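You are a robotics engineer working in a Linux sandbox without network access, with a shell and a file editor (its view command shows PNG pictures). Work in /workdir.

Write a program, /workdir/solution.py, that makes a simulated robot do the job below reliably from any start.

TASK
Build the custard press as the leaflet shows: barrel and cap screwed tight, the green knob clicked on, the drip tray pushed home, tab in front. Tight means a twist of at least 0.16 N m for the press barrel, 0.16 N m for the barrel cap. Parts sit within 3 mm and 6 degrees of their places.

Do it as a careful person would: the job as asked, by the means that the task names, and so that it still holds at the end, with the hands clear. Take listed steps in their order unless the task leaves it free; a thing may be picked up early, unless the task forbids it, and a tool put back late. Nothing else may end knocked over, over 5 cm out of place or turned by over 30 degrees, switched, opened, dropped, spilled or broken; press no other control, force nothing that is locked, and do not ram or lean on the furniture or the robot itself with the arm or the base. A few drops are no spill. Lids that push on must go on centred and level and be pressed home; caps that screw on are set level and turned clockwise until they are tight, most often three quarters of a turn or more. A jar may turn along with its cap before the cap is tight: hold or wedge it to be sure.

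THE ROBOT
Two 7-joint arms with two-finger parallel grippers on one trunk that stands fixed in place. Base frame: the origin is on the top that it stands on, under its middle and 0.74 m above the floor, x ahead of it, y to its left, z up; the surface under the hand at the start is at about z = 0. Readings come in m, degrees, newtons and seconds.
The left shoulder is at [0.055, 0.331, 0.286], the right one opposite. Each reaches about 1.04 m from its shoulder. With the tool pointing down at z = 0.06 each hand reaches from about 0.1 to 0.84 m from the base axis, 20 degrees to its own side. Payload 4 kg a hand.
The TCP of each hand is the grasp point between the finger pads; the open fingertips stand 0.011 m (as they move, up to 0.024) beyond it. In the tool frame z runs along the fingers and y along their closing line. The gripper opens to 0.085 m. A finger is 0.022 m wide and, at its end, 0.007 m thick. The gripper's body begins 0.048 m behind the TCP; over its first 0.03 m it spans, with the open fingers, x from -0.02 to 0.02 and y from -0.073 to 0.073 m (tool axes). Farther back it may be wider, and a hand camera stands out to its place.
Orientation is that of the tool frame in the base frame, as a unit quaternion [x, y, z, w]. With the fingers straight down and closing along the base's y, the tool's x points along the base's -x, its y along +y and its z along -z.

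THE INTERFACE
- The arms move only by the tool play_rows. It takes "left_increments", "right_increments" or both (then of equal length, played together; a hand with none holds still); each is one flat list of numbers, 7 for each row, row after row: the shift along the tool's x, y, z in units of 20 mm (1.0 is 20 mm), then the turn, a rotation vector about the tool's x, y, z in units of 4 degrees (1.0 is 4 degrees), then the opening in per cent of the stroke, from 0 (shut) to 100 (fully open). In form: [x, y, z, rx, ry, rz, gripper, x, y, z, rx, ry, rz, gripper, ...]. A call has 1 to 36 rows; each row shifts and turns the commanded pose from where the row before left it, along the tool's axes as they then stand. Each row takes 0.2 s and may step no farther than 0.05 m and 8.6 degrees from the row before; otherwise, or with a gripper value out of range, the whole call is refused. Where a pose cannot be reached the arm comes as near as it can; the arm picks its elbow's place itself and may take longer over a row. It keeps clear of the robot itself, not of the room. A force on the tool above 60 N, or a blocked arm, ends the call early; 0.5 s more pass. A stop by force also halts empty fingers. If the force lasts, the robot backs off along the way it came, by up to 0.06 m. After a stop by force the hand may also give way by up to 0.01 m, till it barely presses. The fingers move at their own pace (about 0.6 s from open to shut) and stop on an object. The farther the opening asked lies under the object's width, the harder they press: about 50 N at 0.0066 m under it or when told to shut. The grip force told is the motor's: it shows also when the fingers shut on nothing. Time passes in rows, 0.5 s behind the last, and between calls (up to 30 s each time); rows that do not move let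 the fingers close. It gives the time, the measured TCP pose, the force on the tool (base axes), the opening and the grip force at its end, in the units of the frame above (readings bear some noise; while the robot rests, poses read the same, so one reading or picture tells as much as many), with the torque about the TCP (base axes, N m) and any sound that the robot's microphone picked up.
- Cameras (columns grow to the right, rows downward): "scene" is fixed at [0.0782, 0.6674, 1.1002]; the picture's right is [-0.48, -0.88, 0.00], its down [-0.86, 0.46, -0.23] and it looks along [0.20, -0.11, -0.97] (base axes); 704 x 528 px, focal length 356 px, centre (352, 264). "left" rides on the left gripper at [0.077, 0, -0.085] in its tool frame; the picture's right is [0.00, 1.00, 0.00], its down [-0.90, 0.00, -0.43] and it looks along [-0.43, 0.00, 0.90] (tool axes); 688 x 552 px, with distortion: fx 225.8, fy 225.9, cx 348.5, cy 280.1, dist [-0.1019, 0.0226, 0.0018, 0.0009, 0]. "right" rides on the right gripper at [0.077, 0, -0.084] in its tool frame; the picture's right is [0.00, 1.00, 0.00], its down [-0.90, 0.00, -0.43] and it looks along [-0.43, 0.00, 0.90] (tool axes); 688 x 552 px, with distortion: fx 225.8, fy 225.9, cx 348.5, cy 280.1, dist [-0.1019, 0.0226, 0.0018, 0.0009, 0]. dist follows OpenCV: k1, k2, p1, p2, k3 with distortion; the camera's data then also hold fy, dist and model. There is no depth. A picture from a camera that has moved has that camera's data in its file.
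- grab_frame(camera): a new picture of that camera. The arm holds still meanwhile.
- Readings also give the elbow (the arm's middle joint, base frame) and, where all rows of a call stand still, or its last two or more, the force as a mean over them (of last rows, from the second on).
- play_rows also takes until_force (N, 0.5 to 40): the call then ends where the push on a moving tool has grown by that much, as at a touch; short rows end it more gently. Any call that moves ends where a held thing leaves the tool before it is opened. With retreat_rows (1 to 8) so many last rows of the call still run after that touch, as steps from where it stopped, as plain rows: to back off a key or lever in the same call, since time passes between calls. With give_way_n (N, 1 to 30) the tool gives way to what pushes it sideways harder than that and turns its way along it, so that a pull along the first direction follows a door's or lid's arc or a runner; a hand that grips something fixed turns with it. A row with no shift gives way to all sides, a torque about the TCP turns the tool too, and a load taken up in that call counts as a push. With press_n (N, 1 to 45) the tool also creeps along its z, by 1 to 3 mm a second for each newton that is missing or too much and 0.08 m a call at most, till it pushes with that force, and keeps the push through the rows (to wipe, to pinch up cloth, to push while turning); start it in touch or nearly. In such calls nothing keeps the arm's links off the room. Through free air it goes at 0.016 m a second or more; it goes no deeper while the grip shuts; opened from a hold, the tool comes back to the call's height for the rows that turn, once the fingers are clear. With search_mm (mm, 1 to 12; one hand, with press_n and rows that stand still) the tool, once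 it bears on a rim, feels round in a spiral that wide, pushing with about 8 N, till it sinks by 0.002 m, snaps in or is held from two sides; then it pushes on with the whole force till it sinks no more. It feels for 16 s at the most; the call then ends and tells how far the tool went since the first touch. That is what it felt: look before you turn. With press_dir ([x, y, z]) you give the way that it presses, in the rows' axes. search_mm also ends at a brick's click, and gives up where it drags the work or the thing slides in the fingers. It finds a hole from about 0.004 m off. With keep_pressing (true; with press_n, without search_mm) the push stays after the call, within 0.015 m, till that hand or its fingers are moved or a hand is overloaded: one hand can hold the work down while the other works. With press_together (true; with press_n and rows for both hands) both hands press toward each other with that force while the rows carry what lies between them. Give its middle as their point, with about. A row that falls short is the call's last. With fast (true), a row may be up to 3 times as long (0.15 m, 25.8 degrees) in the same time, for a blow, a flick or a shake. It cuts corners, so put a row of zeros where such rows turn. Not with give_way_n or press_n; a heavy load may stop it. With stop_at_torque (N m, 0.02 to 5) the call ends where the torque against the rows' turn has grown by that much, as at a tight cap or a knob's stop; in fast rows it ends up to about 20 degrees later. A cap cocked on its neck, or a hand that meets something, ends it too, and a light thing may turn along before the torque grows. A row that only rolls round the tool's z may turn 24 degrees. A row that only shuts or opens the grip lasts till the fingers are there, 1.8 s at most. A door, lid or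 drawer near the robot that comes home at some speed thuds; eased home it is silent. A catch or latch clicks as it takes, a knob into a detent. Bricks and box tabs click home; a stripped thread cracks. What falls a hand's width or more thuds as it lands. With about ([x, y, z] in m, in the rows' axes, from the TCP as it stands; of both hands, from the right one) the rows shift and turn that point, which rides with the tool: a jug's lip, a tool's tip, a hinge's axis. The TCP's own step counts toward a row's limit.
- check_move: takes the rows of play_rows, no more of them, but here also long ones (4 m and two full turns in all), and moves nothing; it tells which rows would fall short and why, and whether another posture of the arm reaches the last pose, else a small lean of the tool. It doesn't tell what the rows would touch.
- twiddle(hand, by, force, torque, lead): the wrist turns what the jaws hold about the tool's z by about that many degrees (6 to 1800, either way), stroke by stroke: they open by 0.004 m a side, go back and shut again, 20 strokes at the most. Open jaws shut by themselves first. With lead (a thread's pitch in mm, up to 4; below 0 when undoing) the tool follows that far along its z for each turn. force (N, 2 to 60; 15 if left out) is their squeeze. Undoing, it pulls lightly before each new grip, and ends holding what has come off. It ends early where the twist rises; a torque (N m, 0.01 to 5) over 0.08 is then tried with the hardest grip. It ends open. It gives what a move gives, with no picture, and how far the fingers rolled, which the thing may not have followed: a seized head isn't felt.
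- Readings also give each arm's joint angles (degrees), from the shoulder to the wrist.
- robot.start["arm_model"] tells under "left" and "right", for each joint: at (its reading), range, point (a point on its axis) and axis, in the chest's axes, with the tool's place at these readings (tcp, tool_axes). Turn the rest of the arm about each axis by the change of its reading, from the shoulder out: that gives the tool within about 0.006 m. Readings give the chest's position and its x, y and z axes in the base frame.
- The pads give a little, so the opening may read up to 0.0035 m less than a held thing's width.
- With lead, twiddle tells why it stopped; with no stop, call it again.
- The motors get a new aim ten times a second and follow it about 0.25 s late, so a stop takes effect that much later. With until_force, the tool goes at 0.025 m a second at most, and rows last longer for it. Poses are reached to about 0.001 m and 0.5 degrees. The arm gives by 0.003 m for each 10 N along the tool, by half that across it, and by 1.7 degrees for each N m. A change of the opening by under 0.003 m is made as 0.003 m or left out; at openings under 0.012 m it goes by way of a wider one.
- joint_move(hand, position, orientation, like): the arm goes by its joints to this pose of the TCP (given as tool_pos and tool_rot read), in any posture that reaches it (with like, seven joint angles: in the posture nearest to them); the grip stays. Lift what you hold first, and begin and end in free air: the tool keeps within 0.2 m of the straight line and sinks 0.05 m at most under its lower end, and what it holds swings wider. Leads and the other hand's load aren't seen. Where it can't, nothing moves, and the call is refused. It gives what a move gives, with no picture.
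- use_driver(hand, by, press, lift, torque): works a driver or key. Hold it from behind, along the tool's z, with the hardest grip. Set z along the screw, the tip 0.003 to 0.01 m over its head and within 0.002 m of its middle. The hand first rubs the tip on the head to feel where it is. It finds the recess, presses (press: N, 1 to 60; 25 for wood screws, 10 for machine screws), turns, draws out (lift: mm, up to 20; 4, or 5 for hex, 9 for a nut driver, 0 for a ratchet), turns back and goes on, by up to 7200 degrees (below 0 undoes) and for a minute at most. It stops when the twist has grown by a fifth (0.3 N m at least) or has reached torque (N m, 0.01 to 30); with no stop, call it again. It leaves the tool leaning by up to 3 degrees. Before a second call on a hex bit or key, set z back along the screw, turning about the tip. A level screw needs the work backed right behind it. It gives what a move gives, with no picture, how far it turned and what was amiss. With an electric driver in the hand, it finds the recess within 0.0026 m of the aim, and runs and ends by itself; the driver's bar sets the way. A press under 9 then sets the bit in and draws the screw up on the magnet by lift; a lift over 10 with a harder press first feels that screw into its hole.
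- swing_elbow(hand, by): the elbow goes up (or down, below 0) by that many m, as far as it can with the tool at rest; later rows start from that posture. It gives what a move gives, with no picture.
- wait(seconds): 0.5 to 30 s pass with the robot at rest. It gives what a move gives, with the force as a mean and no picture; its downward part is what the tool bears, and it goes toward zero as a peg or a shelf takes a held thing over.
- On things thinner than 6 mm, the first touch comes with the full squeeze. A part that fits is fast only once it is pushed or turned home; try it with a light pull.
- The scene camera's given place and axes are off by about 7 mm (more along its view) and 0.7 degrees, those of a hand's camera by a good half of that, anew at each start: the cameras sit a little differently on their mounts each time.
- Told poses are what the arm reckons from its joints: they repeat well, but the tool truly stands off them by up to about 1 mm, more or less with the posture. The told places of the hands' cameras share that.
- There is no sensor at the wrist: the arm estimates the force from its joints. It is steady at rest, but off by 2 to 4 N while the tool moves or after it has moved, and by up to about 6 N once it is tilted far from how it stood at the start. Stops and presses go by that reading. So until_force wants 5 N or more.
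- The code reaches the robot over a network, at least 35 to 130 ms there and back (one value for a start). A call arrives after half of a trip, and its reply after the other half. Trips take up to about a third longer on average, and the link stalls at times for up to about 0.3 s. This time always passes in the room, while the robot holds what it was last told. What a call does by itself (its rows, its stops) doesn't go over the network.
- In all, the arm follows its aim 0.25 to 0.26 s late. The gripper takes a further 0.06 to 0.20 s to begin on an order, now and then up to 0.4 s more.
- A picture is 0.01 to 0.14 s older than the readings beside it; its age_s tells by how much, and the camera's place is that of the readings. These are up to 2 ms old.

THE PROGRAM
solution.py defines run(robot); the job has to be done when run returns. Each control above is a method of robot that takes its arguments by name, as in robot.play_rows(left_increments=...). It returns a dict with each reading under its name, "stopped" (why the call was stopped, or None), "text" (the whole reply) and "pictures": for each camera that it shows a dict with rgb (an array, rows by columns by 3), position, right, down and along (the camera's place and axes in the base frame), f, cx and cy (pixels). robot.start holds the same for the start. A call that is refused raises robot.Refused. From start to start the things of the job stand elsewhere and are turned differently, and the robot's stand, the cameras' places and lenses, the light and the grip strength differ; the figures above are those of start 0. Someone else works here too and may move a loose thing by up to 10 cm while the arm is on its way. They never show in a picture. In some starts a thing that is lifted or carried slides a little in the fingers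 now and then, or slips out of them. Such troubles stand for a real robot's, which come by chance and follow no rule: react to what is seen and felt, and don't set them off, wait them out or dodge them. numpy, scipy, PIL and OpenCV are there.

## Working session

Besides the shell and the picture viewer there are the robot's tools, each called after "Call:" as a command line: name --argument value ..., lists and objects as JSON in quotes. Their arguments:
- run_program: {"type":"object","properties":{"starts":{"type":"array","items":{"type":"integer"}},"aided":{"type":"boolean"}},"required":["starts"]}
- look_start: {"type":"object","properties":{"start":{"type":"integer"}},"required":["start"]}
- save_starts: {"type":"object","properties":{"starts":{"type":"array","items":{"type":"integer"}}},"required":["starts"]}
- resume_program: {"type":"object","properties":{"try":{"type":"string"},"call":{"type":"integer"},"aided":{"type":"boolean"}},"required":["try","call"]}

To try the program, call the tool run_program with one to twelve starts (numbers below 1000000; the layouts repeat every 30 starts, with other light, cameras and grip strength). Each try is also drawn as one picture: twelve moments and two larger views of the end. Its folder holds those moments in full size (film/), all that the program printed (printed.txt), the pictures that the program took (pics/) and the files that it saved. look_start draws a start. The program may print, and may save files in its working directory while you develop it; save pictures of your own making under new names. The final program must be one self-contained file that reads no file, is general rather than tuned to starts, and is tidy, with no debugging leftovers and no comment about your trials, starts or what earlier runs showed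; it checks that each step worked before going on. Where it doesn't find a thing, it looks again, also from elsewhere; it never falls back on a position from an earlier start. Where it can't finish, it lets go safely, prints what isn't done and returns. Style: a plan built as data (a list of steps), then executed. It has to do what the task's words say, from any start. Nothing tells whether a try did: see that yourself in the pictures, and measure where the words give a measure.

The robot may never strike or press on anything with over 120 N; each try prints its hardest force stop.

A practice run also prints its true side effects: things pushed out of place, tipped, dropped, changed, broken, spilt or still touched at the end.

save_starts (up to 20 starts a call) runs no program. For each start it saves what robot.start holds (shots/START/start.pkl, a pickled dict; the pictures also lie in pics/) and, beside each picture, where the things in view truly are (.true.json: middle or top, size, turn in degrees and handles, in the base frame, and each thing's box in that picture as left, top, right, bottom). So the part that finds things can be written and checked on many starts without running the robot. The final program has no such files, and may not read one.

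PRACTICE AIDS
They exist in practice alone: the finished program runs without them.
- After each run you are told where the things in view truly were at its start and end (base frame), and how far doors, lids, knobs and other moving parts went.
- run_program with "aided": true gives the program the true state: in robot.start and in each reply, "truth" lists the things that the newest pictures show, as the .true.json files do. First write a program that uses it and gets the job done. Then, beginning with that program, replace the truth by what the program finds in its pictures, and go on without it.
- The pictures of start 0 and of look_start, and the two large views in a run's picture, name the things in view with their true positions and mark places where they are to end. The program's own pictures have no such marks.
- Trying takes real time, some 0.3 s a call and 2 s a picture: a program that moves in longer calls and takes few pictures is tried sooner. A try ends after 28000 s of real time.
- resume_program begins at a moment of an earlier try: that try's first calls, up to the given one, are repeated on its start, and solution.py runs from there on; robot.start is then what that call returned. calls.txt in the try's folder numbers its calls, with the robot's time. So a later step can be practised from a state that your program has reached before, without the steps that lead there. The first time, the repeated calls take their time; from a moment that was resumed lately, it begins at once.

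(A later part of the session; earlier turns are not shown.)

```bash
cd /workdir && sed -n 1,330p src/70_worker.py
```

```text
# ----------------------------------------------------------------------------
# The worker: the left arm with its camera, and what it knows of the table
# ----------------------------------------------------------------------------

# Tool poses (see Arm.polar) from which the camera takes in all that the arm can reach.
SURVEY = ([(bearing, 0.22, 0.31, 0, -12) for bearing in (90, 58, 26, -6, -38, -70)]
          + [(bearing, 0.3, 0.31, -90, 0) for bearing in (-35, 5, 45, 85)])
TABLE_AREA = (-0.1, -0.4), (0.82, 1.08)

# Joint angles that draw the right hand in and then put it behind its own shoulder.
RIGHT_ARM_PARKING = [(50, -17, 0, 111, 0, 86, 90), (89, -24, -35, 110, -13, 90, 119)]

SURE, FAIR = 0.5, 0.33


class Trouble(Exception):
    """Something did not go as it should; the step is worth another attempt."""


def apart(part, a, b):
    """How far two poses of a part are from each other: the distance, and the angle that matters."""
    turned = angle(a[:3, 2], b[:3, 2]) if part.round else norm(rotation_between(a, b))
    return norm(carry(a, part.shape.middle) - carry(b, part.shape.middle)), turned


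def unless_askew(part, sighting, askew):
    """The sighting, unless a tilted one fits clearly better and lies clearly elsewhere."""
    if askew.quality <= sighting.quality + 0.15:
        return sighting
    if sighting.quality < FAIR:
        return askew
    distance, turned = apart(part, sighting.pose, askew.pose)
    return askew if distance > 3 * MM or turned > 4 else sighting


class Worker:
    """Moves, looks and keeps track of the things."""

    def __init__(self, robot):
        self.link = Link(robot)
        self.arm = Arm(self.link, "left")
        self.poses, self.seated, self.lost, self.guides = {}, {}, {}, {}
        self.planner = Planner(self.arm, self.poses)
        self.mount, self.table = None, np.array([139.0, 161.0, 142.0])
        self.load = self.traced = self.first_held = self.origin = None
        self.trail, self.bumped = [], False

    # Moving

    def move(self, path, **options):
        there = self.arm.follow(path, **options)
        if not there and not self.link.readings["stopped"] and norm((self.arm.aim - path[-1])[:3, 3]) < 0.03:
            there = self.arm.follow(path[-1:], step=0.005)
        if not there:
            raise Trouble(self.link.readings["stopped"] or "the arm fell short")

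    def go(self, goal):
        """Travel to a tool pose; an empty hand passes above all that may stand in its way.

        Where the robot refuses a way for its joints, a higher one is tried, and in the end a straight one.
        """
        far = not self.load and norm((goal - self.arm.aim)[:3, 3]) > 0.05
        for lowest in (0.17 * far, 0.22, 0.32):
            top, first, last = self.planner.route(goal, max(self.arm.opening, self.arm.width), self.load, lowest)
            stages = [last] if self.arm.follow([top]) else [first, last]
            with contextlib.suppress(self.link.robot.Refused):
                if self.link.readings["stopped"] or not all(map(self.arm.travel, stages)):
                    raise Trouble(self.link.readings["stopped"])
                return self.move([goal])
        self.move([self.arm.forward(last), goal])

    def feel(self, goal, step=0.002, force=6):
        """Move till the tool is at the goal or touches something; tells whether the way was free."""
        self.arm.follow([goal], step=step, until_force=force)
        self.mind_load()
        return not self.link.readings["stopped"]

    def mind_load(self):
        if "left the tool" in (self.link.readings["stopped"] or ""):
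            raise Trouble("the part slipped out of the fingers")

    def settle(self, goal):
        """Take out what error a move has left."""
        for _ in range(3):
            error = inv(self.arm.pose) @ goal
            if norm(error[:3, 3]) > 0.25 * MM or norm(rotation_between(np.eye(4), error)) > 0.15:
                self.move([self.arm.aim @ error], step=0.005)

    def park_other_arm(self):
        other = Arm(self.link, "right")
        other.set_opening(0.0)
        if not all(other.travel(np.array(angles)) for angles in RIGHT_ARM_PARKING):
            raise Trouble("the right arm did not get out of the way")

    # Looking

    def look(self):
        picture = self.link.call("grab_frame", camera="left")["pictures"]["left"]
        if self.mount is None:
            self.mount = inv(self.arm.pose) @ camera_pose(picture)
        if (colour := table_colour(picture["rgb"])) is not None:
            self.table = colour
        return View(picture, self.arm.pose, self.arm.width, self.table, self.mount)

    def survey(self):
        views = []
        for values in SURVEY:
            self.go(self.arm.polar(*values))
            views.append(self.look())
        return views

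    def observe(self, point, part, count=2, distance=0.22):
        """Pictures of the part that is thought to be at this point, from different sides."""
        if not self.load:
            self.arm.opening = STROKE
        tools, costs, eyes = self.planner.viewpoints(point, distance, max(self.arm.opening, self.arm.width), self.load, [part])
        if not len(tools):
            raise Trouble(f"there is no place to see the {part.name} from")
        views = []
        for _ in range(count):
            chosen = np.argmin(costs + 0.4 * norm(tools[:, :3, 0] - self.arm.aim[:3, 0], axis=1)
                               + norm(tools[:, :3, 3] - self.arm.aim[:3, 3], axis=1))
            self.go(tools[chosen])
            views.append(self.look())
            costs = costs + 3 * np.exp(-(norm(eyes - eyes[chosen], axis=1) / 0.11) ** 2)
            costs = costs + 0.3 * (count > 2) * (1 + tools[:, :3, 0] @ tools[chosen, :3, 0]) ** 2
        return views

    def solids(self, *skip):
        """All that may hide or bear a part."""
        solids = self.planner.solids(*skip) + [(ARM_BASE, frame(self.arm.shoulder * [1, side, 0])) for side in (1, -1)]
        if self.load and self.load[0] not in skip:
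            solids.append((self.load[0].shape, self.arm.pose @ self.load[1]))
        return solids + [(POLE_FOOT, np.eye(4))]

    def note(self, part, pose):
        self.poses[part] = pose
        if part is STAND:
            self.poses.update({other: pose @ seat for other, seat in self.seated.items()})

    def riders(self, part):
        """The part, with what moves along with it."""
        return [part, *self.seated] if part is STAND else [part, RING] if part is HOLDER else [part]

    def in_sight(self, part, view):
        """The share of the part that the view should show."""
        return view.open_to(carry(self.poses[part], part.paint), self.solids(*self.riders(part))).mean()

    def confirm(self, part, views, deadband=0.0):
        """Whether the part is where it was, within a centimetre; its pose is brought up to date."""
        pose, solids = self.poses[part], self.solids(part)
        sighting = fit(part, pose, views, solids)
        if sighting.quality < SURE:
            sighting = best([sighting, fit_near(part, [pose], views, solids)])
        if sighting.quality < SURE and part is STAND:
            deadband = 0.004
        if sighting.quality >= FAIR and apart(part, pose, sighting.pose)[0] >= deadband:
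            self.note(part, sighting.pose)
        return sighting.quality >= FAIR

    def sightings(self, part, field):
        """Sightings of a part on the table or, failing that, on top of something; the best first."""
        solids, found = self.solids(*self.riders(part)), []
        for heights in ([0.043, 0] if part is RING else [0], [0.013, 0.035, 0.066] if part.pinches else []):
            if best(found).quality < FAIR + 0.05:
                for height, tilt in itertools.product(heights, part.tilts):
                    for sighting in field.search(part, shift(z=height) @ part.resting(tilt), solids):
                        doubt = 0.5 if height and overlaps(part, sighting.pose, solids) else 0.05 * bool(tilt or height)
                        found.append(sighting._replace(quality=sighting.quality * (1 - doubt)))
        return sorted(found, key=lambda sighting: -sighting.quality)

    def locate(self, part, views, point, hints=()):
        """Search the pictures for the part, round the point and at the hinted poses; tells whether it is there."""
        sighting, solids = best(self.sightings(part, Field(views, point[:2] - 0.18, point[:2] + 0.18))), self.solids(part)
        if part is TRAY and sighting.quality:
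            sighting = best([sighting, fit(part, sighting.pose @ turn(Z, 180), views, solids)])
        if part.pinches:
            askew = [fit(part, pose, views, solids, **FREELY) for pose in hints]
            if sighting.quality:
                askew += [fit(part, sighting.pose, views, solids, **FREELY),
                          fit_near(part, leaning(part, sighting.pose), views, solids, **FREELY)]
            level = [fit(part, pose, views, solids, LEVEL) for pose in hints]
            sighting = unless_askew(part, best([sighting, *level]), best(askew))
        elif part in self.poses:
            sighting = best([sighting, fit(part, self.poses[part], views, solids)])
        if sighting.quality >= FAIR:
            self.note(part, sighting.pose)
        return sighting.quality >= FAIR

    def review(self, views, point, *skip):
        """Follow the things round the point that have been moved since they were last seen."""
        for part in list(self.poses):
            points = carry(self.poses[part], part.paint)
            if part in (*skip, *self.seated, LEAFLET) or norm((points - point)[:, :2], axis=1).min() > 0.15:
                continue
            clear = [view for view in views if self.in_sight(part, view) > 0.8]
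            if clear and not self.confirm(part, clear, deadband=0.004):
                self.locate(part, views, points.mean(0))

    def refresh(self):
        """Survey the table anew and follow all that has moved; gives the survey."""
        field = Field(self.survey(), *TABLE_AREA)
        for part in [part for part in self.poses if part not in (*self.seated, LEAFLET)]:
            views = field.best_views(part, self.poses[part], self.solids(*self.riders(part)))
            if views and not self.confirm(part, views, deadband=0.004):
                if (sighting := best(self.sightings(part, field))).quality >= FAIR + 0.1:
                    self.note(part, sighting.pose)
        return field

    def suspects(self, part, sightings):
        """The points within reach where the sightings suggest that the part is."""
        points = [carry(sighting.pose, part.shape.middle) for sighting in sightings if sighting.quality > 0.12]
        own, other = (self.arm.shoulder[:2] * [1, side] for side in (1, -1))
        points = [point for point in points if norm(point[:2] - own) < 0.7 and norm(point[:2] - other) > 0.2][:5]
        return [point for point in points if len(self.planner.viewpoints(point, 0.22, STROKE)[0])]

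    def leads(self, part, first):
        """Points where the part may be: those at hand, then those that a new survey suggests."""
        yield from first
        if not self.load:
            field = self.refresh()
            if self.begun(part):
                yield carry(self.begun(part)[-1], part.shape.middle)
            yield from self.suspects(part, self.sightings(part, field))

    def begun(self, part):
        """If the fitting of this part has begun: the poses along its guide, up to its seat."""
        return [self.poses[STAND] @ frame(point) for point in self.guides.get(part, ())]

    def find(self, part, points=None, hints=()):
        """Look at the part from close by, wherever it now is."""
        if points is None:
            points = [carry(self.poses[part], part.shape.middle) if part in self.poses else self.lost[part]]
        for point in self.leads(part, points):
            views = self.observe(point, part, distance=0.3 if part is STAND else 0.22)
            self.review(views, point, part)
            if self.locate(part, views, point, [*hints, *self.begun(part)[::-7]]):
                return
        raise Trouble(f"the {part.name} is nowhere in sight")

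    def take_stock(self):
        """Survey the table, fit the camera's mount on the stand, and find everything."""
        self.poses.clear()
        self.planner.clutter = None
        views = self.survey()
        field = Field(views, *TABLE_AREA)
        stand = best(fit(STAND, sighting.pose, views, reaches=(6, 4, 3, 2, 1.5), mount_play=MOUNT_PLAY)
                     for sighting in field.search(STAND, STAND.resting(0), self.solids(), count=3))
        if stand.quality < FAIR:
            raise Trouble("the stand is nowhere in sight")
        field = self.calibrate(stand, views)
        for part in (LEAFLET, HOLDER):
            seen = [sighting.pose for sighting in self.sightings(part, field) if sighting.quality >= FAIR]
            if seen:
                self.note(part, min(seen, key=lambda pose: norm(pose[:3, 3] - stand.pose[:3, 3])))
        self.planner.clutter = Clutter(field, self.solids())
        close = self.observe(carry(stand.pose, STAND.shape.middle), STAND, count=4)
        self.locate(STAND, close, stand.pose[:3, 3])
        if fit(STAND, self.poses[STAND], close, mount_play=MOUNT_PLAY).quality < SURE:
            raise Trouble("the stand is not where it was")
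        moved = apart(STAND, stand.pose, self.poses[STAND])[0] > 0.004
        field = self.calibrate(fit(STAND, self.poses[STAND], close + views * (not moved), mount_play=MOUNT_PLAY), views)
        for part in (RING, BLUE_NOZZLE, KNOB, CAP, COLLAR, TRAY, BARREL, PISTON, STEEL_NOZZLE):
            sightings = self.sightings(part, field)
            if best(sightings).quality >= SURE:
                self.note(part, sightings[0].pose)
            else:
                self.find(part, self.suspects(part, sightings))
        self.planner.clutter = Clutter(field, self.solids())

    def calibrate(self, stand, views):
        """Adopt a sighting of the stand with its camera mount; gives the survey as it then looks."""
        self.mount = stand.mount
        self.note(STAND, stand.pose)
        for view in views:
            view.correct(self.mount)
        return Field(views, *TABLE_AREA)


class Assembler(Worker):
    """Picks parts up and fits them."""

    # Holding

    def grasp(self, part, transfer):
        """Come down round the part, looking on the way, and close the fingers on it."""
        hold = inv(self.poses[part]) @ transfer.pick
        self.arm.opening = transfer.grip.opening
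        self.go(transfer.pick @ shift(z=-HOVER))
        view = self.look()
        if not self.confirm(part, [view]):
            raise Trouble(f"the {part.name} is no longer where it was")
        self.review([view], transfer.pick[:3, 3], part)
        pick = self.poses[part] @ hold
        if not np.isfinite(self.planner.rate(pick[None], self.arm.opening, part, tight=True)[0]):
            self.planner.failed.append(pick)
            raise Trouble(f"there is no room to take the {part.name} this way")
        self.move([pick @ shift(z=-HOVER)], step=0.005)
        if not self.feel(pick, step=0.005, force=9):
            self.planner.failed.append(pick)
            raise Trouble(f"the hand met something on its way to the {part.name}")
        if not self.confirm(part, [self.look()]):
            raise Trouble(f"the {part.name} is not between the fingers")
        self.settle(self.poses[part] @ hold)
        if part is RING:
            self.feel(shift(z=-2.3 * MM) @ self.arm.aim, step=0.001)
        self.arm.set_opening(0.0)
        if abs(self.arm.width - transfer.grip.width) > min(0.005, 0.6 * transfer.grip.width):
            self.planner.failed.append(pick)
            raise Trouble(f"the fingers did not close on the {part.name}")
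        view = self.look()
        pose = fit(part, self.poses[part], [view], play=GRIPPED, axes=view.tool[:3, :3]).pose
        self.traced = copy.copy(part)
        self.traced.shape = Tracing(part.shape, pose, view)
        if part.colour in ("grey", "black"):
            self.traced.colour = "any"
        self.first_held = inv(view.tool) @ pose
        self.load, self.origin = (part, self.first_held), self.poses.pop(part)

    def pick(self, part, transfer):
        self.grasp(part, transfer)
        self.lift()
        self.inspect(self.look())

    def lift(self):
        """Lift the load a little. The tray is first drawn out from under the stand's deck."""
        (part, held), stand, path = self.load, self.poses[STAND], [shift(z=0.007) @ self.arm.aim]
        x, y, z = carry(inv(stand) @ self.arm.aim @ held, part.shape.skin).T
        under = (abs(x) < 0.045) & (abs(y) < 0.045) & (z < 0.04)
        if part is TRAY and under.any():
```

```bash
cd /workdir && sed -n 330,640p src/70_worker.py; cat src/80_plan.py
```

```text
        if part is TRAY and under.any():
            path.append(frame(-(y[under].max() + 0.048) * stand[:3, 1]) @ path[0])
        self.move([*path, shift(z=0.023) @ path[-1]], step=0.005)

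    def inspect(self, view):
        """See how the load now sits in the fingers."""
        part, held = self.load
        sighting = follow_in_hand(self.traced, [self.first_held, held], view, self.planner.solids())
        if sighting.quality < 0.25 or not self.holding():
            raise Trouble(f"the {part.name} is not as it was in the fingers")
        self.load = part, inv(view.tool) @ sighting.pose

    def holding(self):
        """Whether something is between the shut fingers."""
        return self.arm.width > 0.002

    def tool_for(self, pose):
        """The tool pose that puts the load at this pose."""
        return pose @ inv(self.load[1])

    def release(self):
        if self.load:
            part, held = self.load
            self.load, self.trail, self.poses[part] = None, [], self.arm.pose @ held
            self.arm.set_opening(min(STROKE, self.arm.width + 0.013))
            self.move([self.arm.aim @ shift(z=-HOVER)], step=0.012)

    def set_down(self, poses):
        """Put the load on the table, at the handiest of these poses."""
        part, held = self.load
        cost, target = self.planner.placing(part, inv(held), self.arm.width, on_table(poses), tight=True)
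        if not np.isfinite(cost):
            raise Trouble(f"there is no place to put the {part.name} down")
        self.go(self.tool_for(shift(z=HOVER) @ target))
        with contextlib.suppress(Trouble):
            self.inspect(self.look())
        self.move([self.tool_for(shift(z=HOVER) @ target)], step=0.005)
        if self.feel(self.tool_for(target), step=0.003):
            self.feel(self.tool_for(shift(z=-0.007) @ target), step=0.001)
        self.release()
        self.poses[part] = shift(z=-LEEWAY) @ target

    # Fitting. A step's points are in the stand's frame.

    def place(self, point):
        return self.poses[STAND] @ frame(np.multiply(point[:3], MM)) @ turn(Y, sum(point[3:]))

    def goal(self, step):
        *way, end = map(self.place, step.way)
        return Goal([end], [pose @ inv(end) for pose in (*way, between(way[-1], end, 0.5))], step.steepest)

    def fetch(self, step):
        """Take the part in a grip that it can be fitted with, by way of a free spot if need be."""
        part = step.part
        for _ in range(5):
            direct = self.planner.transfer(part, self.poses[part], self.goal(step))
            easy = direct and (direct.cost < 7 or part is RING)
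            stopover = None if easy else self.planner.stopover(part, self.goal(step))
            if direct and not (stopover and stopover.cost + 3 < direct.cost):
                return self.pick(part, direct)
            if stopover:
                self.relocate(part, stopover)
            elif not self.make_room(part):
                break
        raise Trouble(f"there is no way to take the {part.name}")

    def relocate(self, part, transfer):
        self.pick(part, transfer)
        self.set_down([transfer.target])
        self.find(part, hints=[transfer.target])

    def make_room(self, part):
        """Put the nearest loose part that can be taken farther away from this one; tells whether there was any."""
        here = carry(self.poses[part], part.shape.middle)
        distances = {other: norm(carry(pose, other.shape.middle) - here) for other, pose in self.poses.items()
                     if other.pinches and other not in (part, RING, *self.seated)}
        for other in sorted((other for other in distances if distances[other] < 0.15), key=distances.get):
            self.find(other)
            spots = [spot for spot in self.planner.free_spots(other, here, 12) if norm(spot - here) > 0.18]
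            poses = [pose for spot in spots[:4] for pose in resting_at(spot, other, 0)]
            if poses and (transfer := self.planner.transfer(other, self.poses[other], on_table(poses))):
                self.relocate(other, transfer._replace(target=shift(z=-LEEWAY) @ transfer.target))
                return True
        return False

    def aligned(self, point, spin, within):
        """Look whether the load is where it should be at this point over the stand, both as they now are."""
        view = self.look()
        self.inspect(view)
        if self.in_sight(STAND, view) > 0.15 and not self.confirm(STAND, [view]):
            self.back_out()
            self.find(STAND)
            return False
        distance, turned = apart(self.load[0], view.tool @ self.load[1], self.place(point) @ spin)
        return distance < within and turned < 4

    def advance(self, points, spin):
        """Carry the load through these points over the stand, and remember the way back."""
        path = [self.tool_for(self.place(point) @ spin) for point in points]
        self.trail += path[:1]
        self.move(path, step=0.008)
        self.trail += path[1:]

    def back_out(self):
        """Go straight up to the last point that the load has passed, and back along its way."""
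        trail, self.trail = self.trail, []
        if trail:
            self.move([shift(z=max(0, trail[-1][2, 3] - self.arm.aim[2, 3])) @ self.arm.aim], step=0.005)
            self.move(trail[::-1], step=0.008)

    def line_up(self, step):
        """Bring the load along its way till just before the end; gives its turn about its own axis."""
        for _ in range(4):
            part, held = self.load
            cost, target = self.planner.placing(part, inv(held), self.arm.width, self.goal(step), tight=True)
            if not np.isfinite(cost):
                raise Trouble(f"the {part.name} cannot be fitted in this grip")
            spin = inv(self.place(step.way[-1])) @ target
            self.go(self.tool_for(self.place(step.way[0]) @ spin))
            if self.aligned(step.way[0], spin, 0.012):
                self.advance(step.way[:2], spin)
                if self.aligned(step.way[1], spin, 0.005):
                    self.advance(step.way[1:2], spin)
                    self.settle(self.trail[-1])
                    if len(step.way) > 3:
                        self.advance(step.way[2:-1], spin)
                    return spin
                self.back_out()
        raise Trouble(f"the {step.part.name} does not come to lie in line")

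    def height(self):
        """How high the load's underside is, in mm."""
        return (self.arm.pose @ self.load[1])[2, 3] / MM

    def insert(self, step):
        """Lower the load into its guide. If it bears on a rim, feel round for the way in."""
        spin, end = self.line_up(step), step.way[-1]
        corners = np.array([(*end[:2], step.inside), end, step.seat]) * MM
        self.guides[step.part] = np.vstack([np.linspace(a, b, int(norm(b - a) / MM) + 2)
                                            for a, b in zip(corners, corners[1:])])
        self.feel(self.tool_for(self.place(end) @ spin))
        for force in () if step.part in (TRAY, RING) else (8, 25):
            if self.height() > step.inside:
                self.arm.press(force, 5, search_mm=4)
                self.mind_load()
                self.feel(shift(z=min(0, end[2] - self.height()) * MM) @ self.arm.aim)
        if self.height() > step.inside:
            raise Trouble(f"the {step.part.name} does not go in")

    def press_in(self, step):
        """Let the part go at its seat; one that sits tight is pressed there first."""
        if not self.load:
            return self.press_from_above(step)
        for force in (18, 26, 34, 34):
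            if self.height() > step.seat[2] + 3.5:
                self.arm.press(force, 15)
                self.mind_load()
        self.release()

    def press_from_above(self, step):
        """Press the part down with the fingertips on its top."""
        radii, heights = step.part.shape.outline.T
        opening = 2.4 * radii[heights == heights.max()].min()
        top = shift(z=self.poses[step.part][2, 3] + heights.max()) @ self.place((*step.seat[:2], 0))
        tools = np.array([top @ pointing_down((0, 0, fingertip(opening)), yaw) for yaw in range(0, 360, 30)])
        tool = tools[self.planner.rate(shift(z=2 * MM) @ tools, opening, step.part).argmin()]
        self.arm.opening = opening
        self.go(shift(z=0.05) @ tool)
        self.feel(shift(z=-0.004) @ tool)
        self.arm.press(45, 25)
        self.move([shift(z=HOVER) @ self.arm.aim], step=0.012)

    def centre_ring(self, step):
        """Pinch the ring and the nozzle's flange together from two sides, so that it drops round the boss."""
        self.release()
        tools = np.array([self.place(step.seat) @ pointing_down((0, 0, fingertip(0.047) - 0.006), yaw)
                          for yaw in range(0, 360, 15)])
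        costs = np.minimum(self.planner.rate(tools, 0.07, RING), 100)
        first = np.argmin(costs + np.roll(costs, -6))
        for i in (first, (first + 6) % len(tools)):
            if costs[i] < 100:
                self.arm.opening = 0.07
                self.go(shift(z=0.03) @ tools[i])
                if self.feel(tools[i], step=0.004, force=9):
                    self.settle(tools[i])
                    self.arm.set_opening(0.0455)
                    self.arm.set_opening(0.06)
                self.move([shift(z=0.03) @ tools[i]], step=0.012)

    def push_home(self, step):
        """Slide the tray in as far as the hand has room, then push it the rest of the way with the shut fingers."""
        if self.load:
            tools = np.array([self.tool_for(self.place(point) @ shift(z=MM))
                              for point in np.linspace(step.way[-1], step.seat, 15)])
            free = np.isfinite(self.planner.rate(tools, self.arm.width + 0.02, TRAY, [])).cumprod().sum()
            self.feel(tools[max(free - 2, 0)], step=0.004, force=10)
            self.release()
        seat = self.place(step.seat)
        stroke = 0.01 - (inv(seat) @ self.poses[TRAY])[1, 3]
        push = self.planner.push(seat @ TAB_FACE, stroke)
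        if push is None:
            raise Trouble("there is no room to push the tray")

        def short_by(distance):
            return self.place(step.seat) @ shift(y=-distance) @ inv(seat) @ push

        self.arm.opening = 0.0
        self.go(shift(z=0.05) @ short_by(stroke))
        view = self.look()
        if self.in_sight(STAND, view) > 0.15 and not self.confirm(STAND, [view]):
            raise Trouble("the stand is not where it was")
        if self.feel(short_by(stroke), step=0.005, force=9) and self.feel(short_by(0.005), step=0.004):
            self.feel(short_by(-MM), step=0.001)
        clear = frame(-0.008 * seat[:3, 1]) @ self.arm.aim
        self.move([clear, clear @ shift(z=-HOVER)], step=0.01)

    def screw_tight(self, step):
        """Turn the part clockwise till the twist rises, and try it once more in a new grip."""
        if self.load and (angle(self.arm.pose[:3, 2], -Z) > 2 or norm(self.load[1][:2, 3]) > 0.002):
            self.release()
        if not self.load:
            pose = self.poses[step.part] = shift(z=self.poses[step.part][2, 3]) @ self.place((0, 0, 0))
            transfer = self.planner.transfer(step.part, pose, Goal([pose], FROM_ABOVE, 0))
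            if not transfer:
                raise Trouble(f"there is no room to turn the {step.part.name}")
            self.grasp(step.part, transfer)
        self.load, self.poses[step.part] = None, self.place(step.seat)
        stops = 0
        for _ in range(6):
            stopped = self.arm.twiddle(by=1200, force=30, torque=0.25, lead=2)
            stops = stops + 1 if "torque" in stopped else 0
            if stops == 2 or stopped and not stops:
                break
        self.move([self.arm.aim @ shift(z=-HOVER)], step=0.012)
        if stops < 2:
            raise Trouble(f"the {step.part.name} does not get tight")

    def click_on(self, step):
        """Press the knob till it is heard to snap: in the grip first, then from above with the shut fingers."""
        for force in (20, 34):
            if self.load and "snap" not in self.link.heard:
                self.arm.press(force, 10)
        self.release()
        if "snap" not in self.link.heard:
            self.press_from_above(step)
        if "snap" not in self.link.heard:
            raise Trouble("the knob did not click")

    def check(self, step):
        """See from two sides that the part sits in its place."""
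        part = step.part
        views = self.observe(carry(self.place(step.seat), np.multiply(part.pinches[0][:3], MM)), part, distance=0.2)
        if not self.confirm(STAND, views):
            self.find(STAND)
        seat, solids = self.place(step.seat), self.solids(part)
        sighting = unless_askew(part, fit(part, seat, views, solids, LEVEL), fit(part, seat, views, solids, **FREELY))
        sunk = np.clip(seat[2, 3] - sighting.pose[2, 3], 0, 2.5 * MM)
        distance, turned = apart(part, shift(z=-sunk) @ seat, sighting.pose)
        if sighting.quality < FAIR or distance > 2.5 * MM or turned > 5:
            raise Trouble(f"the {part.name} is not in its place")
        self.seated[part], self.poses[part] = frame(np.multiply(step.seat, MM)), seat

    def assemble(self, step):
        """One attempt at a step, from whatever state an earlier attempt has left."""
        part = step.part
        self.seated.pop(part, None)
        if self.bumped:
            self.refresh()
            self.bumped = False
        self.find(part)
        distance, turned = min((apart(part, self.poses[part], pose) for pose in self.begun(part)), default=(1, 0))
        if distance > step.catch[0] * MM or turned > step.catch[1]:
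            self.link.heard = ""
            self.fetch(step)
            self.insert(step)
        step.finish(self, step)
        self.check(step)

    def recover(self):
        """After trouble: back off, and put down what is still held."""
        self.arm.aim, self.bumped = self.arm.pose, "limit" in (self.link.readings["stopped"] or "")
        if self.load:
            part = self.load[0]
            with contextlib.suppress(Trouble):
                if not self.trail and self.arm.aim[2, 3] < 0.1:
                    self.lift()
                self.back_out()
                if self.holding():
                    spots = [frame(spot) for spot in self.planner.free_spots(part, self.arm.aim[:3, 3])]
                    return self.set_down([self.origin, *spots])
            self.load, self.lost[part] = None, self.arm.pose[:3, 3] * [1, 1, 0]
            self.poses.pop(part, None)
        self.arm.set_opening(min(STROKE, self.arm.width + 0.013))
        if self.arm.aim[2, 3] < 0.27:
            self.arm.follow([self.arm.aim @ shift(z=-HOVER)], step=0.012)

    def withdraw(self):
        """Leave with the hand open, high above the table and away from the press."""
        self.arm.opening = STROKE
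        poses = [self.arm.polar(bearing, 0.25, 0.38) for bearing in (-40, 85)]
        centre = self.poses.get(STAND, np.eye(4))[:3, 3]
        self.go(max(poses, key=lambda pose: norm(pose[:3, 3] - centre)))
# ----------------------------------------------------------------------------
# The plan, in the leaflet's order
# ----------------------------------------------------------------------------

# Points are those of a part's underside, in mm in the stand's frame: from the neck's axis on the
# table, x toward the spare hole and y toward the back. A fourth value rolls the part about y.
# A part is lined up by sight at the first two points of its way and feels down the last stretch.
# Below the height "inside" it is in its guide, and "finish" brings it to its seat.
# "Steepest" is the most that the hand may lean at that.
# A part that is found within "catch" (mm, degrees) of its guide only needs finishing.
Step = namedtuple("Step", "text part way inside seat finish steepest catch",
                  defaults=(Assembler.press_in, 25, (2.5, 5)))


def down(x, entry, end):
    return [(x, 0, entry + 30), (x, 0, entry + 5), (x, 0, end)]


# The tray goes down between the rails with one side first, and is laid against that rail.
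TRAY_WAY = [(0, -92, 66), (0, -80, 36), (2.5, -74, 34, -7), (2.5, -74, 17.5, -7), (-1.2, -74, 17.5, -7),
            (-1.2, -74, 12)]
PLAN = [
    Step("drip tray pushed home", TRAY, TRAY_WAY, 16, (0, -5, 11.5), Assembler.push_home, 45, (3.5, 4.5)),
    Step("steel nozzle in the neck", STEEL_NOZZLE, down(0, 74, 51), 59, (0, 0, 49), steepest=65),
    Step("blue nozzle in the spare hole", BLUE_NOZZLE, down(86, 66, 43), 51, (86, 0, 41), steepest=65),
    Step("seal ring on the nozzle", RING, down(0, 85, 84.5), 91.5, (0, 0, 82), Assembler.centre_ring, 35, (10, 25)),
    Step("barrel screwed tight", BARREL, down(0, 88, 70.5), 76.5, (0, 0, 66.5), Assembler.screw_tight, catch=(5, 5)),
    Step("piston in the barrel", PISTON, down(0, 161.5, 85.5), 157, (0, 0, 88)),
    Step("cap screwed tight", CAP, down(0, 208, 155), 161, (0, 0, 152), Assembler.screw_tight, catch=(5, 5)),
    Step("collar on the rod", COLLAR, down(0, 212, 167.5), 208, (0, 0, 170)),
    Step("knob clicked on", KNOB, down(0, 212, 197), 203, (0, 0, 198), Assembler.click_on, catch=(5, 5)),
]
ATTEMPTS = 6


def persist(worker, action, *arguments):
    """Try an action till it works, clearing up after each failure; tells whether it did."""
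    for _ in range(ATTEMPTS):
        try:
            action(*arguments)
            return True
        except (Trouble, worker.link.robot.Refused) as trouble:
            print(f"Trouble: {trouble}.")
            worker.recover()
    return False


def run(robot):
    worker, done = Assembler(robot), []
    if persist(worker, worker.park_other_arm) and persist(worker, worker.take_stock):
        done = list(itertools.takewhile(lambda step: persist(worker, worker.assemble, step), PLAN))
    persist(worker, worker.withdraw)
    left = [step.text for step in PLAN[len(done):]]
    print("Not done: " + "; ".join(left) + "." if left else "The custard press is built.")
```

```bash
cd /workdir && cat src/50_arm.py src/60_planner.py
```

```text
# ----------------------------------------------------------------------------
# The arms
# ----------------------------------------------------------------------------

STROKE = 0.085


def fingertip(width):
    """How far the fingertips stand beyond the TCP at this opening."""
    return np.sqrt(0.057 ** 2 - (width / 2 - 0.005) ** 2) - 0.0325


def hand_spheres(width):
    """Spheres (x, y, z, radius; tool axes) that cover the pads, and those that cover the rest."""
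    tip, half, knuckle = fingertip(width) / MM, width / 2 / MM, 50 + 130 * width
    pads = [(x, half + y, tip - 1.5, 1.5) for x in (-9.5, -3, 3, 9.5) for y in (1.5, 5.5)]
    pads += [(x, half + 7, tip - back, 7) for x in (-4.5, 4.5) for back in (10, 20, 30)]
    body = [(x, y, z, 13) for x in (-8, 8) for y, z in
            ((half + 14, tip - 46), ((half + 14 + knuckle) / 2, tip / 2 - 53), (knuckle, -60), (knuckle, -80))]
    body += [(0, 14, -68, 22), (-42, 4, -98, 21), (82, 8, -98, 21), (58, 28, -148, 28), (52, 0, -125, 28)]
    body += [(0, 0, -z, 42 if z < 200 else 48) for z in range(115, 330, 35)]
    return [np.vstack([group, np.multiply(group, [1, -1, 1, 1])]) * MM for group in (pads, body)]


class Arm:
    """One arm with its gripper: what it can reach, and how it is moved."""

    def __init__(self, link, name):
        self.link, self.name = link, name
        model, chest = link.readings["arm_model"][name], np.array(link.readings["chest position"])
        self.points, self.axes, self.ranges = model["point"] + chest, np.array(model["axis"]), np.array(model["range"])
        self.first_angles, self.first_pose = model["at"], frame(model["tcp"] + chest, np.transpose(model["tool_axes"]))
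        base, shoulder, _, elbow, _, wrist, _ = self.points
        self.shoulder = np.r_[base[:2], shoulder[2]]
        self.upper, self.fore, self.hand = norm(np.diff([shoulder, elbow, wrist, self.first_pose[:3, 3]], axis=0), axis=1)
        self.aim, self.opening = self.pose, self.width

    def reading(self, what):
        return np.array(self.link.readings[f"{self.name}_{what}"], float)

    @property
    def pose(self):
        return frame(self.reading("tool_pos"), Rotation.from_quat(self.reading("tool_rot")).as_matrix())

    @property
    def width(self):
        return float(self.reading("gripper_width"))

    # Reach

    def links(self, angles):
        """How far each link has moved since the start at these joint angles, from the shoulder out."""
        moves = (frame(point) @ turn(axis, change) @ frame(-point)
                 for point, axis, change in zip(self.points, self.axes, angles - self.first_angles))
        return np.array(list(itertools.accumulate(moves, np.matmul)))

    def forward(self, angles):
        """The tool pose at these joint angles."""
        return self.links(angles)[-1] @ self.first_pose

    def solve(self, pose, angles):
        """The joint angles for this tool pose that lie nearest to the given ones."""
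        for _ in range(12):
            links = self.links(angles)
            tool = links[-1] @ self.first_pose
            axes, points = (np.einsum("nij,nj->ni", links[:, :3, :3], ways) for ways in (self.axes, self.points))
            slopes = np.c_[np.cross(axes, tool[:3, 3] - points - links[:, :3, 3]), self.hand * axes]
            error = np.r_[(pose - tool)[:3, 3], self.hand * np.radians(tool[:3, :3] @ rotation_between(tool, pose))]
            step = np.degrees(slopes @ np.linalg.solve(slopes.T @ slopes + 1e-4 * np.eye(6), error))
            angles = np.clip(angles + step / max(1, norm(step) / 20), *(0.99 * self.ranges.T))
        return angles

    def bones(self, poses):
        """Elbow and wrist for tool poses, with the elbow straight above the arm's line."""
        wrist = poses[..., :3, 3] - self.hand * poses[..., :3, 2]
        span = np.clip(norm(wrist - self.shoulder, axis=-1, keepdims=True), 0.15, self.upper + self.fore)
        out = unit(wrist - self.shoulder)
        along = (self.upper ** 2 - self.fore ** 2 + span ** 2) / (2 * span)
        rise = np.sqrt(np.maximum(self.upper ** 2 - along ** 2, 0))
        return self.shoulder + along * out + rise * unit(Z - out * out[..., 2:]), wrist

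    def posture(self, poses):
        """Roughly the joint angles for tool poses with the elbow up, joint by joint."""
        elbow, wrist = self.bones(poses)
        upper, fore, tool = elbow - self.shoulder, unit(wrist - elbow), poses[..., :3, 2]
        side = unit(np.cross(Z, wrist - self.shoulder))
        hinge = unit(np.cross(fore, tool) + 0.3 * side)
        return np.array([swept(side, Y, Z), swept(Z, upper, side), 0 * side[..., 0], swept(upper, fore, side),
                         swept(side, hinge, fore), swept(fore, tool, hinge), swept(hinge, -poses[..., :3, 1], tool)])

    def strain(self, poses):
        """For tool poses: near 0 in an easy posture, above 1 where the joints come to the ends of their ranges."""
        bearing, _, _, _, swivel, bend, roll = np.abs(self.posture(poses))
        out = self.bones(poses)[1] - self.shoulder
        radius = norm(out[..., :2], axis=-1)
        nearest = np.hypot(radius, np.maximum(out[..., 2], 0))
        return np.max([(0.29 - nearest) / 0.036, (norm(out, axis=-1) - 0.66) / 0.058, (0.22 - radius) / 0.06,
                       (bearing - 100) / 35, (bend - 95) / 17, (30 - bend) / 35, (swivel - 40) / 70,
                       (roll - 90) / 72, 0 * radius], axis=0)

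    def polar(self, bearing, radius, height, yaw=0, pitch=0):
        """The tool pose at this height with the wrist at this bearing and radius from the arm's base."""
        pose = pointing_down((0, 0, 0), bearing + yaw, pitch)
        pose[:3, 3] = self.shoulder + radius * toward(bearing) + self.hand * pose[:3, 2]
        pose[2, 3] = height
        return pose

    # Moving

    def rows(self, path, step, spin):
        """The rows that take the commanded pose along the path, easing in and out."""
        path = [self.aim, *path]
        lengths = [max(norm(b[:3, 3] - a[:3, 3]) / step, norm(rotation_between(a, b)) / spin, 1e-6)
                   for a, b in zip(path, path[1:])]
        marks = np.r_[0, np.cumsum(lengths)]
        count = np.arange(np.ceil(marks[-1]) + 2 * (marks[-1] > 1.5 and step > 0.005))
        pace = np.minimum(1, np.minimum(count + 1, count[::-1] + 1) / 3) if step > 0.005 else count * 0 + 1
        rows, last = [], self.aim
        for mark in np.cumsum(pace) / pace.sum() * marks[-1]:
            i = min(np.searchsorted(marks, mark), len(lengths))
            pose = between(path[i - 1], path[i], (mark - marks[i - 1]) / lengths[i - 1])
            rows.append([*(inv(last) @ pose)[:3, 3] / 0.02, *rotation_between(last, pose) / 4, self.percent])
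            last = pose
        return rows

    @property
    def percent(self):
        return float(np.clip(100 * self.opening / STROKE, 0, 100))

    def play(self, rows, **options):
        """Play rows; tells whether they ran to their end."""
        for first in range(0, len(rows), 36):
            flat = [float(v) for row in rows[first:first + 36] for v in row]
            if self.link.call("play_rows", **{f"{self.name}_increments": flat}, **options)["stopped"]:
                return False
        return True

    def follow(self, path, step=0.035, spin=7.5, **options):
        """Move through the poses; tells whether the tool got to the last one."""
        return self.arrived(path[-1], self.play(self.rows(path, step, spin), **options))

    def travel(self, goal):
        """Turn the joints evenly to these angles, in short stages; tells whether they got there."""
        start = self.reading("joint angles")
        for angles in np.linspace(start, goal, int(np.abs(goal - start)[:6].max() / 40) + 2)[1:]:
            pose = self.forward(angles)
            stopped = self.link.call("joint_move", hand=self.name, position=pose[:3, 3].tolist(), like=angles.tolist(),
                                     orientation=Rotation.from_matrix(pose[:3, :3]).as_quat().tolist())["stopped"]
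            self.arrived(pose, not stopped)
            if stopped:
                return False
        return True

    def arrived(self, goal, done):
        """Whether the tool is at the goal. The commanded pose is not told, so it is drawn toward the measured one."""
        pose = self.pose
        there = done and norm(pose[:3, 3] - goal[:3, 3]) < 0.005 and norm(rotation_between(pose, goal)) < 2
        self.aim = between(goal, pose, 0.35) if there else pose
        return there

    def set_opening(self, width):
        self.opening = width
        self.play([[0] * 6 + [self.percent]])

    def press(self, force, rows, **options):
        """Push straight down with this force for so many rows."""
        down = [float(v) for v in -self.aim[2, :3]]
        self.play([[0] * 6 + [self.percent]] * rows, press_n=force, press_dir=down, **options)
        self.aim = self.pose

    def twiddle(self, **options):
        """Turn what the jaws hold; tells why it stopped."""
        stopped = self.link.call("twiddle", hand=self.name, **options)["stopped"]
        self.aim, self.opening = self.pose, self.width
        return stopped or ""


class Link:
    """The robot, with its newest readings and the sounds that it has heard."""

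    def __init__(self, robot):
        self.robot, self.readings, self.heard = robot, dict(robot.start), ""

    def call(self, control, **arguments):
        reply = getattr(self.robot, control)(**arguments)
        self.readings.update(reply)
        self.heard += " ".join(re.findall(r"heard:(.*)", reply["text"]))
        return reply
# ----------------------------------------------------------------------------
# Choosing grips and ways. A load is a held part with its pose in the tool's frame.
# ----------------------------------------------------------------------------

HOVER, LEEWAY = 0.06, 0.004
FROM_ABOVE = [shift(z=share * HOVER) for share in (0.3, 0.65, 1)]
EYE = np.array([0.077, 0, -0.085])

Grip = namedtuple("Grip", "cost pose width opening")
Transfer = namedtuple("Transfer", "cost grip pick target")
Goal = namedtuple("Goal", "poses approach steepest")


def wall_grips(part):
    """The ways to take a soft ring by its wall, with one finger inside it.

    A hand that leans outward gets best round the wall of a ring on a peg. A hand that has to lean
    over a flat top takes the wall with the lower corners of its pads.
    """
    _, y, z, _, width, _ = np.multiply(part.pinches[0], MM)
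    for (cost, lean), yaw in itertools.product(((0, 12), (0.3, 18), (1.4, 0), (1.5, 24)), (0, 180)):
        pose = shift(0, y - width / 2, z) @ turn(X, -lean) @ pointing_down((0, width / 2, fingertip(width)), yaw)
        yield Grip(cost, pose, width, width + 0.008)
    for pitch, side in itertools.product((12, -12, 22, -22, 32, -32), (1, -1)):
        corner = pointing_down(np.array([4.5 * np.sign(pitch), 19.4 * side, 2.8]) * MM, 0, pitch)
        yield Grip(3 + abs(pitch) / 20, corner @ shift(x=-0.011 * np.sign(pitch), z=-fingertip(0.007)), 0.007, 0.017)


def grips(part):
    """The ways to hold a part, the best first, each with the tool's pose in the part's frame."""
    if part is RING:
        return list(wall_grips(part))
    found = []
    for rank, (x, y, z, yaw, width, reach) in enumerate(part.pinches):
        for pitch, share in itertools.product((0, *range(-175, 180, 10)), (1, 0.35)):
            pose = pointing_down(np.array([x, y, z]) * MM, yaw, pitch)
            pose = pose @ shift(z=share * reach * MM - fingertip(width * MM))
            pads, body = ((part.shape.distance(carry(pose, spheres[:, :3])) - spheres[:, 3]).min()
                          for spheres in hand_spheres(width * MM))
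            if pads > -MM and body > 2 * MM:
                cost = (pitch != 0) + 4 * (share < 1) + (0, 1.5, 3.5, 1.5)[rank]
                found.append(Grip(cost, pose, width * MM, min(STROKE, (width + 16) * MM)))
    return sorted(found, key=lambda grip: grip.cost)


def spun(part, poses):
    """The poses that are as good as these: a round part may be turned about its axis."""
    return np.array([pose @ turn(Z, spin) for pose in poses for spin in range(0, 360 if part.round else 1, 10)])


def resting_at(spot, part, tilt):
    """The poses in which the part can rest on the spot at this tilt, as far as they differ."""
    yaws = range(0, 360, 30) if tilt % 180 or not part.round else [0]
    return [frame(spot) @ turn(Z, yaw) @ part.resting(tilt) for yaw in yaws]


def on_table(poses):
    """The goal of bringing a part to just above one of these poses."""
    return Goal([shift(z=LEEWAY) @ pose for pose in poses], FROM_ABOVE, 180)


class Planner:
    """Rates tool poses by reach and by room, among the things whose poses are known."""

    def __init__(self, arm, poses):
        self.arm, self.poses = arm, poses
        self.clutter, self.failed = None, []

    def solids(self, *skip):
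        return [(part.shape, pose) for part, pose in self.poses.items() if part not in skip]

    def room(self, centres, radii, skip=()):
        """The least gap of each set of spheres to the things, up to 0.04 m."""
        solids = self.solids(*skip) + [(POLE, shift(x=-0.05)), (POLE_FOOT, np.eye(4))]
        solids += [(ARM_BASE, frame(self.arm.shoulder * [1, 1, 0])), (OTHER_ARM, frame(self.arm.shoulder * [1, -1, 0]))]
        if LEAFLET in self.poses:
            solids.append((WALL, self.poses[LEAFLET]))
        radii, gaps = np.broadcast_to(radii, centres.shape[:-1]), np.full(centres.shape[:-1], 0.04)
        for shape, pose in solids:
            near = norm(centres - carry(pose, shape.middle), axis=-1) < shape.radius + radii + 0.04
            if near.any():
                gaps[near] = np.minimum(gaps[near], shape.distance(carry(inv(pose), centres[near])) - radii[near])
        return gaps.min(-1)

    def gaps(self, tools, opening, skip=(), load=None):
        """For tool poses: the gaps to the things and to the table, and how deep they go into clutter."""
        spheres = np.vstack(hand_spheres(opening))
        if load:
            skin = carry(load[1], load[0].shape.skin)
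            skin = skin[::len(skin) // 80 + 1]
            spheres = np.vstack([spheres, np.c_[skin, np.full(len(skin), 2 * MM)]])
        centres = np.einsum("nij,kj->nki", tools[:, :3, :3], spheres[:, :3]) + tools[:, None, :3, 3]
        elbow, wrist = self.arm.bones(tools)
        centres = np.concatenate([centres, np.linspace(wrist, elbow, 6, axis=1)[:, 1:4]], 1)
        radii = np.r_[spheres[:, 3], [0.055] * 3]
        depth = self.clutter.depth(centres, radii) if self.clutter else np.zeros(len(tools))
        return self.room(centres, radii, skip), (centres[..., 2] - radii).min(1), depth

    def rate(self, tools, opening, part=None, approach=FROM_ABOVE, tight=False):
        """The cost of working at each tool pose, with the way back along the tool and along the approach.

        With tight, the margins that a plan keeps for reach and room may be used up.
        """
        most_strain, least_gap = (1.15, -MM) if tight else (1, 0.5 * MM)
        stages = [tools @ shift(z=-back) for back in (0, 0.015, 0.035, HOVER)] + [move @ tools for move in approach]
        strain = self.arm.strain(np.array(stages)).max(0)
        cost = np.full(len(tools), np.inf)
        good = (strain < most_strain) & (tools[:, 2, 2] < 0.1)
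        if good.any():
            gap, height, depth = (values.reshape(len(stages), -1) for values in
                                  self.gaps(np.vstack([stage[good] for stage in stages]), opening, (part,)))
            gap, lean = gap.min(0), angle(tools[good, :3, 2], -Z) / 90
            cost[good] = np.where(np.minimum(gap, height.min(0)) > least_gap, 0, np.inf)
            cost[good] += 2 * strain[good] ** 2 + 3 * np.maximum(1 - gap / 0.015, 0) ** 2 + 250 * depth.max(0)
            cost[good] += 3 * lean ** 1.3
        for pose in self.failed:
            cost += 3 * np.exp(-(norm(tools[:, :3, 3] - pose[:3, 3], axis=1) / 0.02) ** 2
                               - 3 * (1 - np.abs(tools[:, :3, 1] @ pose[:3, 1])))
        return cost

    def placing(self, part, hold, width, goal, tight=False):
        """For a part held like this: the cost of the best of the goal's poses, and that pose."""
        targets = spun(part, goal.poses)
        costs = self.rate(targets @ hold, width + 0.008, part, goal.approach, tight)
        return costs.min(), targets[costs.argmin()]

    def transfer(self, part, start, goal):
        """The best way to bring the part from this pose to the goal in one grip, or None."""
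        best = Transfer(np.inf, None, None, None)
        for grip in grips(part):
            if grip.cost < best.cost and angle(grip.pose[:3, 2], -Z) < goal.steepest + 1:
                picks = spun(part, [start]) @ grip.pose
                costs = grip.cost + self.rate(picks, grip.opening, part)
                if costs.min() < best.cost:
                    cost, target = self.placing(part, grip.pose, grip.width, goal)
                    if cost + costs.min() < best.cost:
                        best = Transfer(cost + costs.min(), grip, picks[costs.argmin()], target)
        return best if best.grip else None

    def free_spots(self, part, near, count=6):
        """Places on the table with room to set the part down, apart from each other, the best first."""
        spots = np.array([self.arm.shoulder * [1, 1, 0] + radius * toward(bearing)
                          for radius in np.arange(0.25, 0.6, 0.03) for bearing in range(-70, 100, 5)])
        centres, radius = spots[:, None] + 0.01 * Z, 0.06
        room = self.room(centres, radius, (part,)) - self.clutter.depth(centres, radius + 0.03)
        costs = -room + 0.06 * norm(spots - near, axis=1) + 0.15 * np.abs(norm(spots - self.arm.shoulder, axis=1) - 0.48)
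        costs[room < min(part.shape.radius, 0.055) + 0.012 - radius] = np.inf
        while count and np.isfinite(costs.min()):
            spot, count = spots[costs.argmin()], count - 1
            costs[norm(spots - spot, axis=1) < 0.07] = np.inf
            yield spot

    def stopover(self, part, goal):
        """A transfer to a free spot, from where the part gets to the goal or can at least be turned more upright.

        A part that is laid on its side is let go about level, and tips over the rest of the way by itself.
        """
        start, tilts = self.poses[part], [tilt and max(tilt, 82) for tilt in part.tilts]
        for nearer, tilt in zip((None, *tilts), tilts):
            options = []
            for spot in self.free_spots(part, start[:3, 3]):
                onward = on_table(resting_at(spot, part, nearer)) if tilt else goal
                for pose in resting_at(spot, part, tilt):
                    if (first := self.transfer(part, start, on_table([pose]))) and (
                            second := self.transfer(part, pose, onward)):
                        options.append(first._replace(cost=first.cost + second.cost, target=pose))
                if len(options) > 2:
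                    break
            if options:
                return min(options, key=lambda option: option.cost)
        return None

    def push(self, face, stroke):
        """The best pose for the shut fingers at the end of a push on an upright face along its y, or None."""
        pads, tools, costs = hand_spheres(0.0)[0], [], []
        for yaw, back, side in itertools.product(range(0, 360, 30), range(0, 50, 12), range(-45, 46, 15)):
            tool = turn(Y, side) @ turn(X, back) @ pointing_down((0, 0, 0), yaw) @ shift(z=-fingertip(0))
            centres = carry(tool, pads[:, :3])
            tools.append(face @ shift(y=-(centres[:, 1] + pads[:, 3])[centres[:, 2] < 0.018].max()) @ tool)
            costs.append(abs(side) / 40 + (yaw % 180 != 90) + (yaw % 90 != 0))
        for share in (0, 0.5, 1):
            costs = costs + self.rate(frame(-share * stroke * face[:3, 1]) @ np.array(tools), 0.0, TRAY)
        return tools[costs.argmin()] if np.isfinite(costs.min()) else None

    def route(self, goal, opening, load=None, lowest=0.0):
        """A way to the goal: straight up, across by the joints as low as there is room, and straight down.

        Gives the pose at the top of the first stretch and the joint angles at both ends of the second.
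        """
        arm, least, way = self.arm, np.inf, None
        ends, first = (arm.aim, goal), arm.reading("joint angles")
        from_ends = np.minimum(np.arange(25), np.arange(25)[::-1])
        for level in np.arange(min(max(lowest, min(pose[2, 3] for pose in ends)), 0.43), 0.44, 0.02):
            tops = [shift(z=max(0, level - pose[2, 3])) @ pose for pose in ends]
            first, last = arm.solve(tops[0], first), arm.solve(tops[1], arm.posture(tops[1]))
            tools = np.array([arm.forward(angles) for angles in np.linspace(first, last, 25)])
            gap, height, depth = self.gaps(tools, opening, load[:1] if load else (), load)
            wanted = np.minimum(0.02, min(gap[0], gap[-1]) + 0.004 * from_ends)
            lack = max((wanted - MM - gap).max(), (0.01 - height).max(), depth[2:-2].max(),
                       norm((tools[[0, -1]] - tops)[:, :3, 3], axis=1).max() - 2 * MM)
            if lack < least:
                least, way = lack, (tops[0], first, last)
            if lack <= 0:
                break
        return way

    def viewpoints(self, point, distance, opening, load=None, skip=()):
        """Tool poses from which the camera has the point in clear sight at about that distance, and their costs."""
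        tools = np.array([pointing_down(point, yaw, pitch) @ frame(-EYE - (distance + more) * unit(slant))
                          for slant in ((-0.25, 0, 1), (-0.15, 0.4, 1), (-0.15, -0.4, 1)) for more in (0, 0.08)
                          for pitch in (0, -20, 20) for yaw in range(0, 360, 20)])
        strain = np.maximum(self.arm.strain(tools), self.arm.strain(shift(z=0.03) @ tools))
        tools, strain = tools[strain < 0.9], strain[strain < 0.9]
        gap, height, depth = self.gaps(tools, opening, load[:1] if load else (), load)
        eyes = tools[:, :3, :3] @ EYE + tools[:, :3, 3]
        hidden = sum(shape.hides(carry(inv(pose), eyes), carry(inv(pose), point))
                     for shape, pose in self.solids(*skip) + [(ARM_BASE, frame(self.arm.shoulder * [1, 1, 0]))])
        costs = (strain ** 2 + 3 * (1 + tools[:, 2, 2]) + 8 * norm(eyes - point, axis=1) + 3 * hidden
                 + 30 * np.maximum(0.135 - height, 0))
        good = (gap > 0.02) & (height > 0.03) & (depth <= 0)
        return tools[good], costs[good], eyes[good]
```

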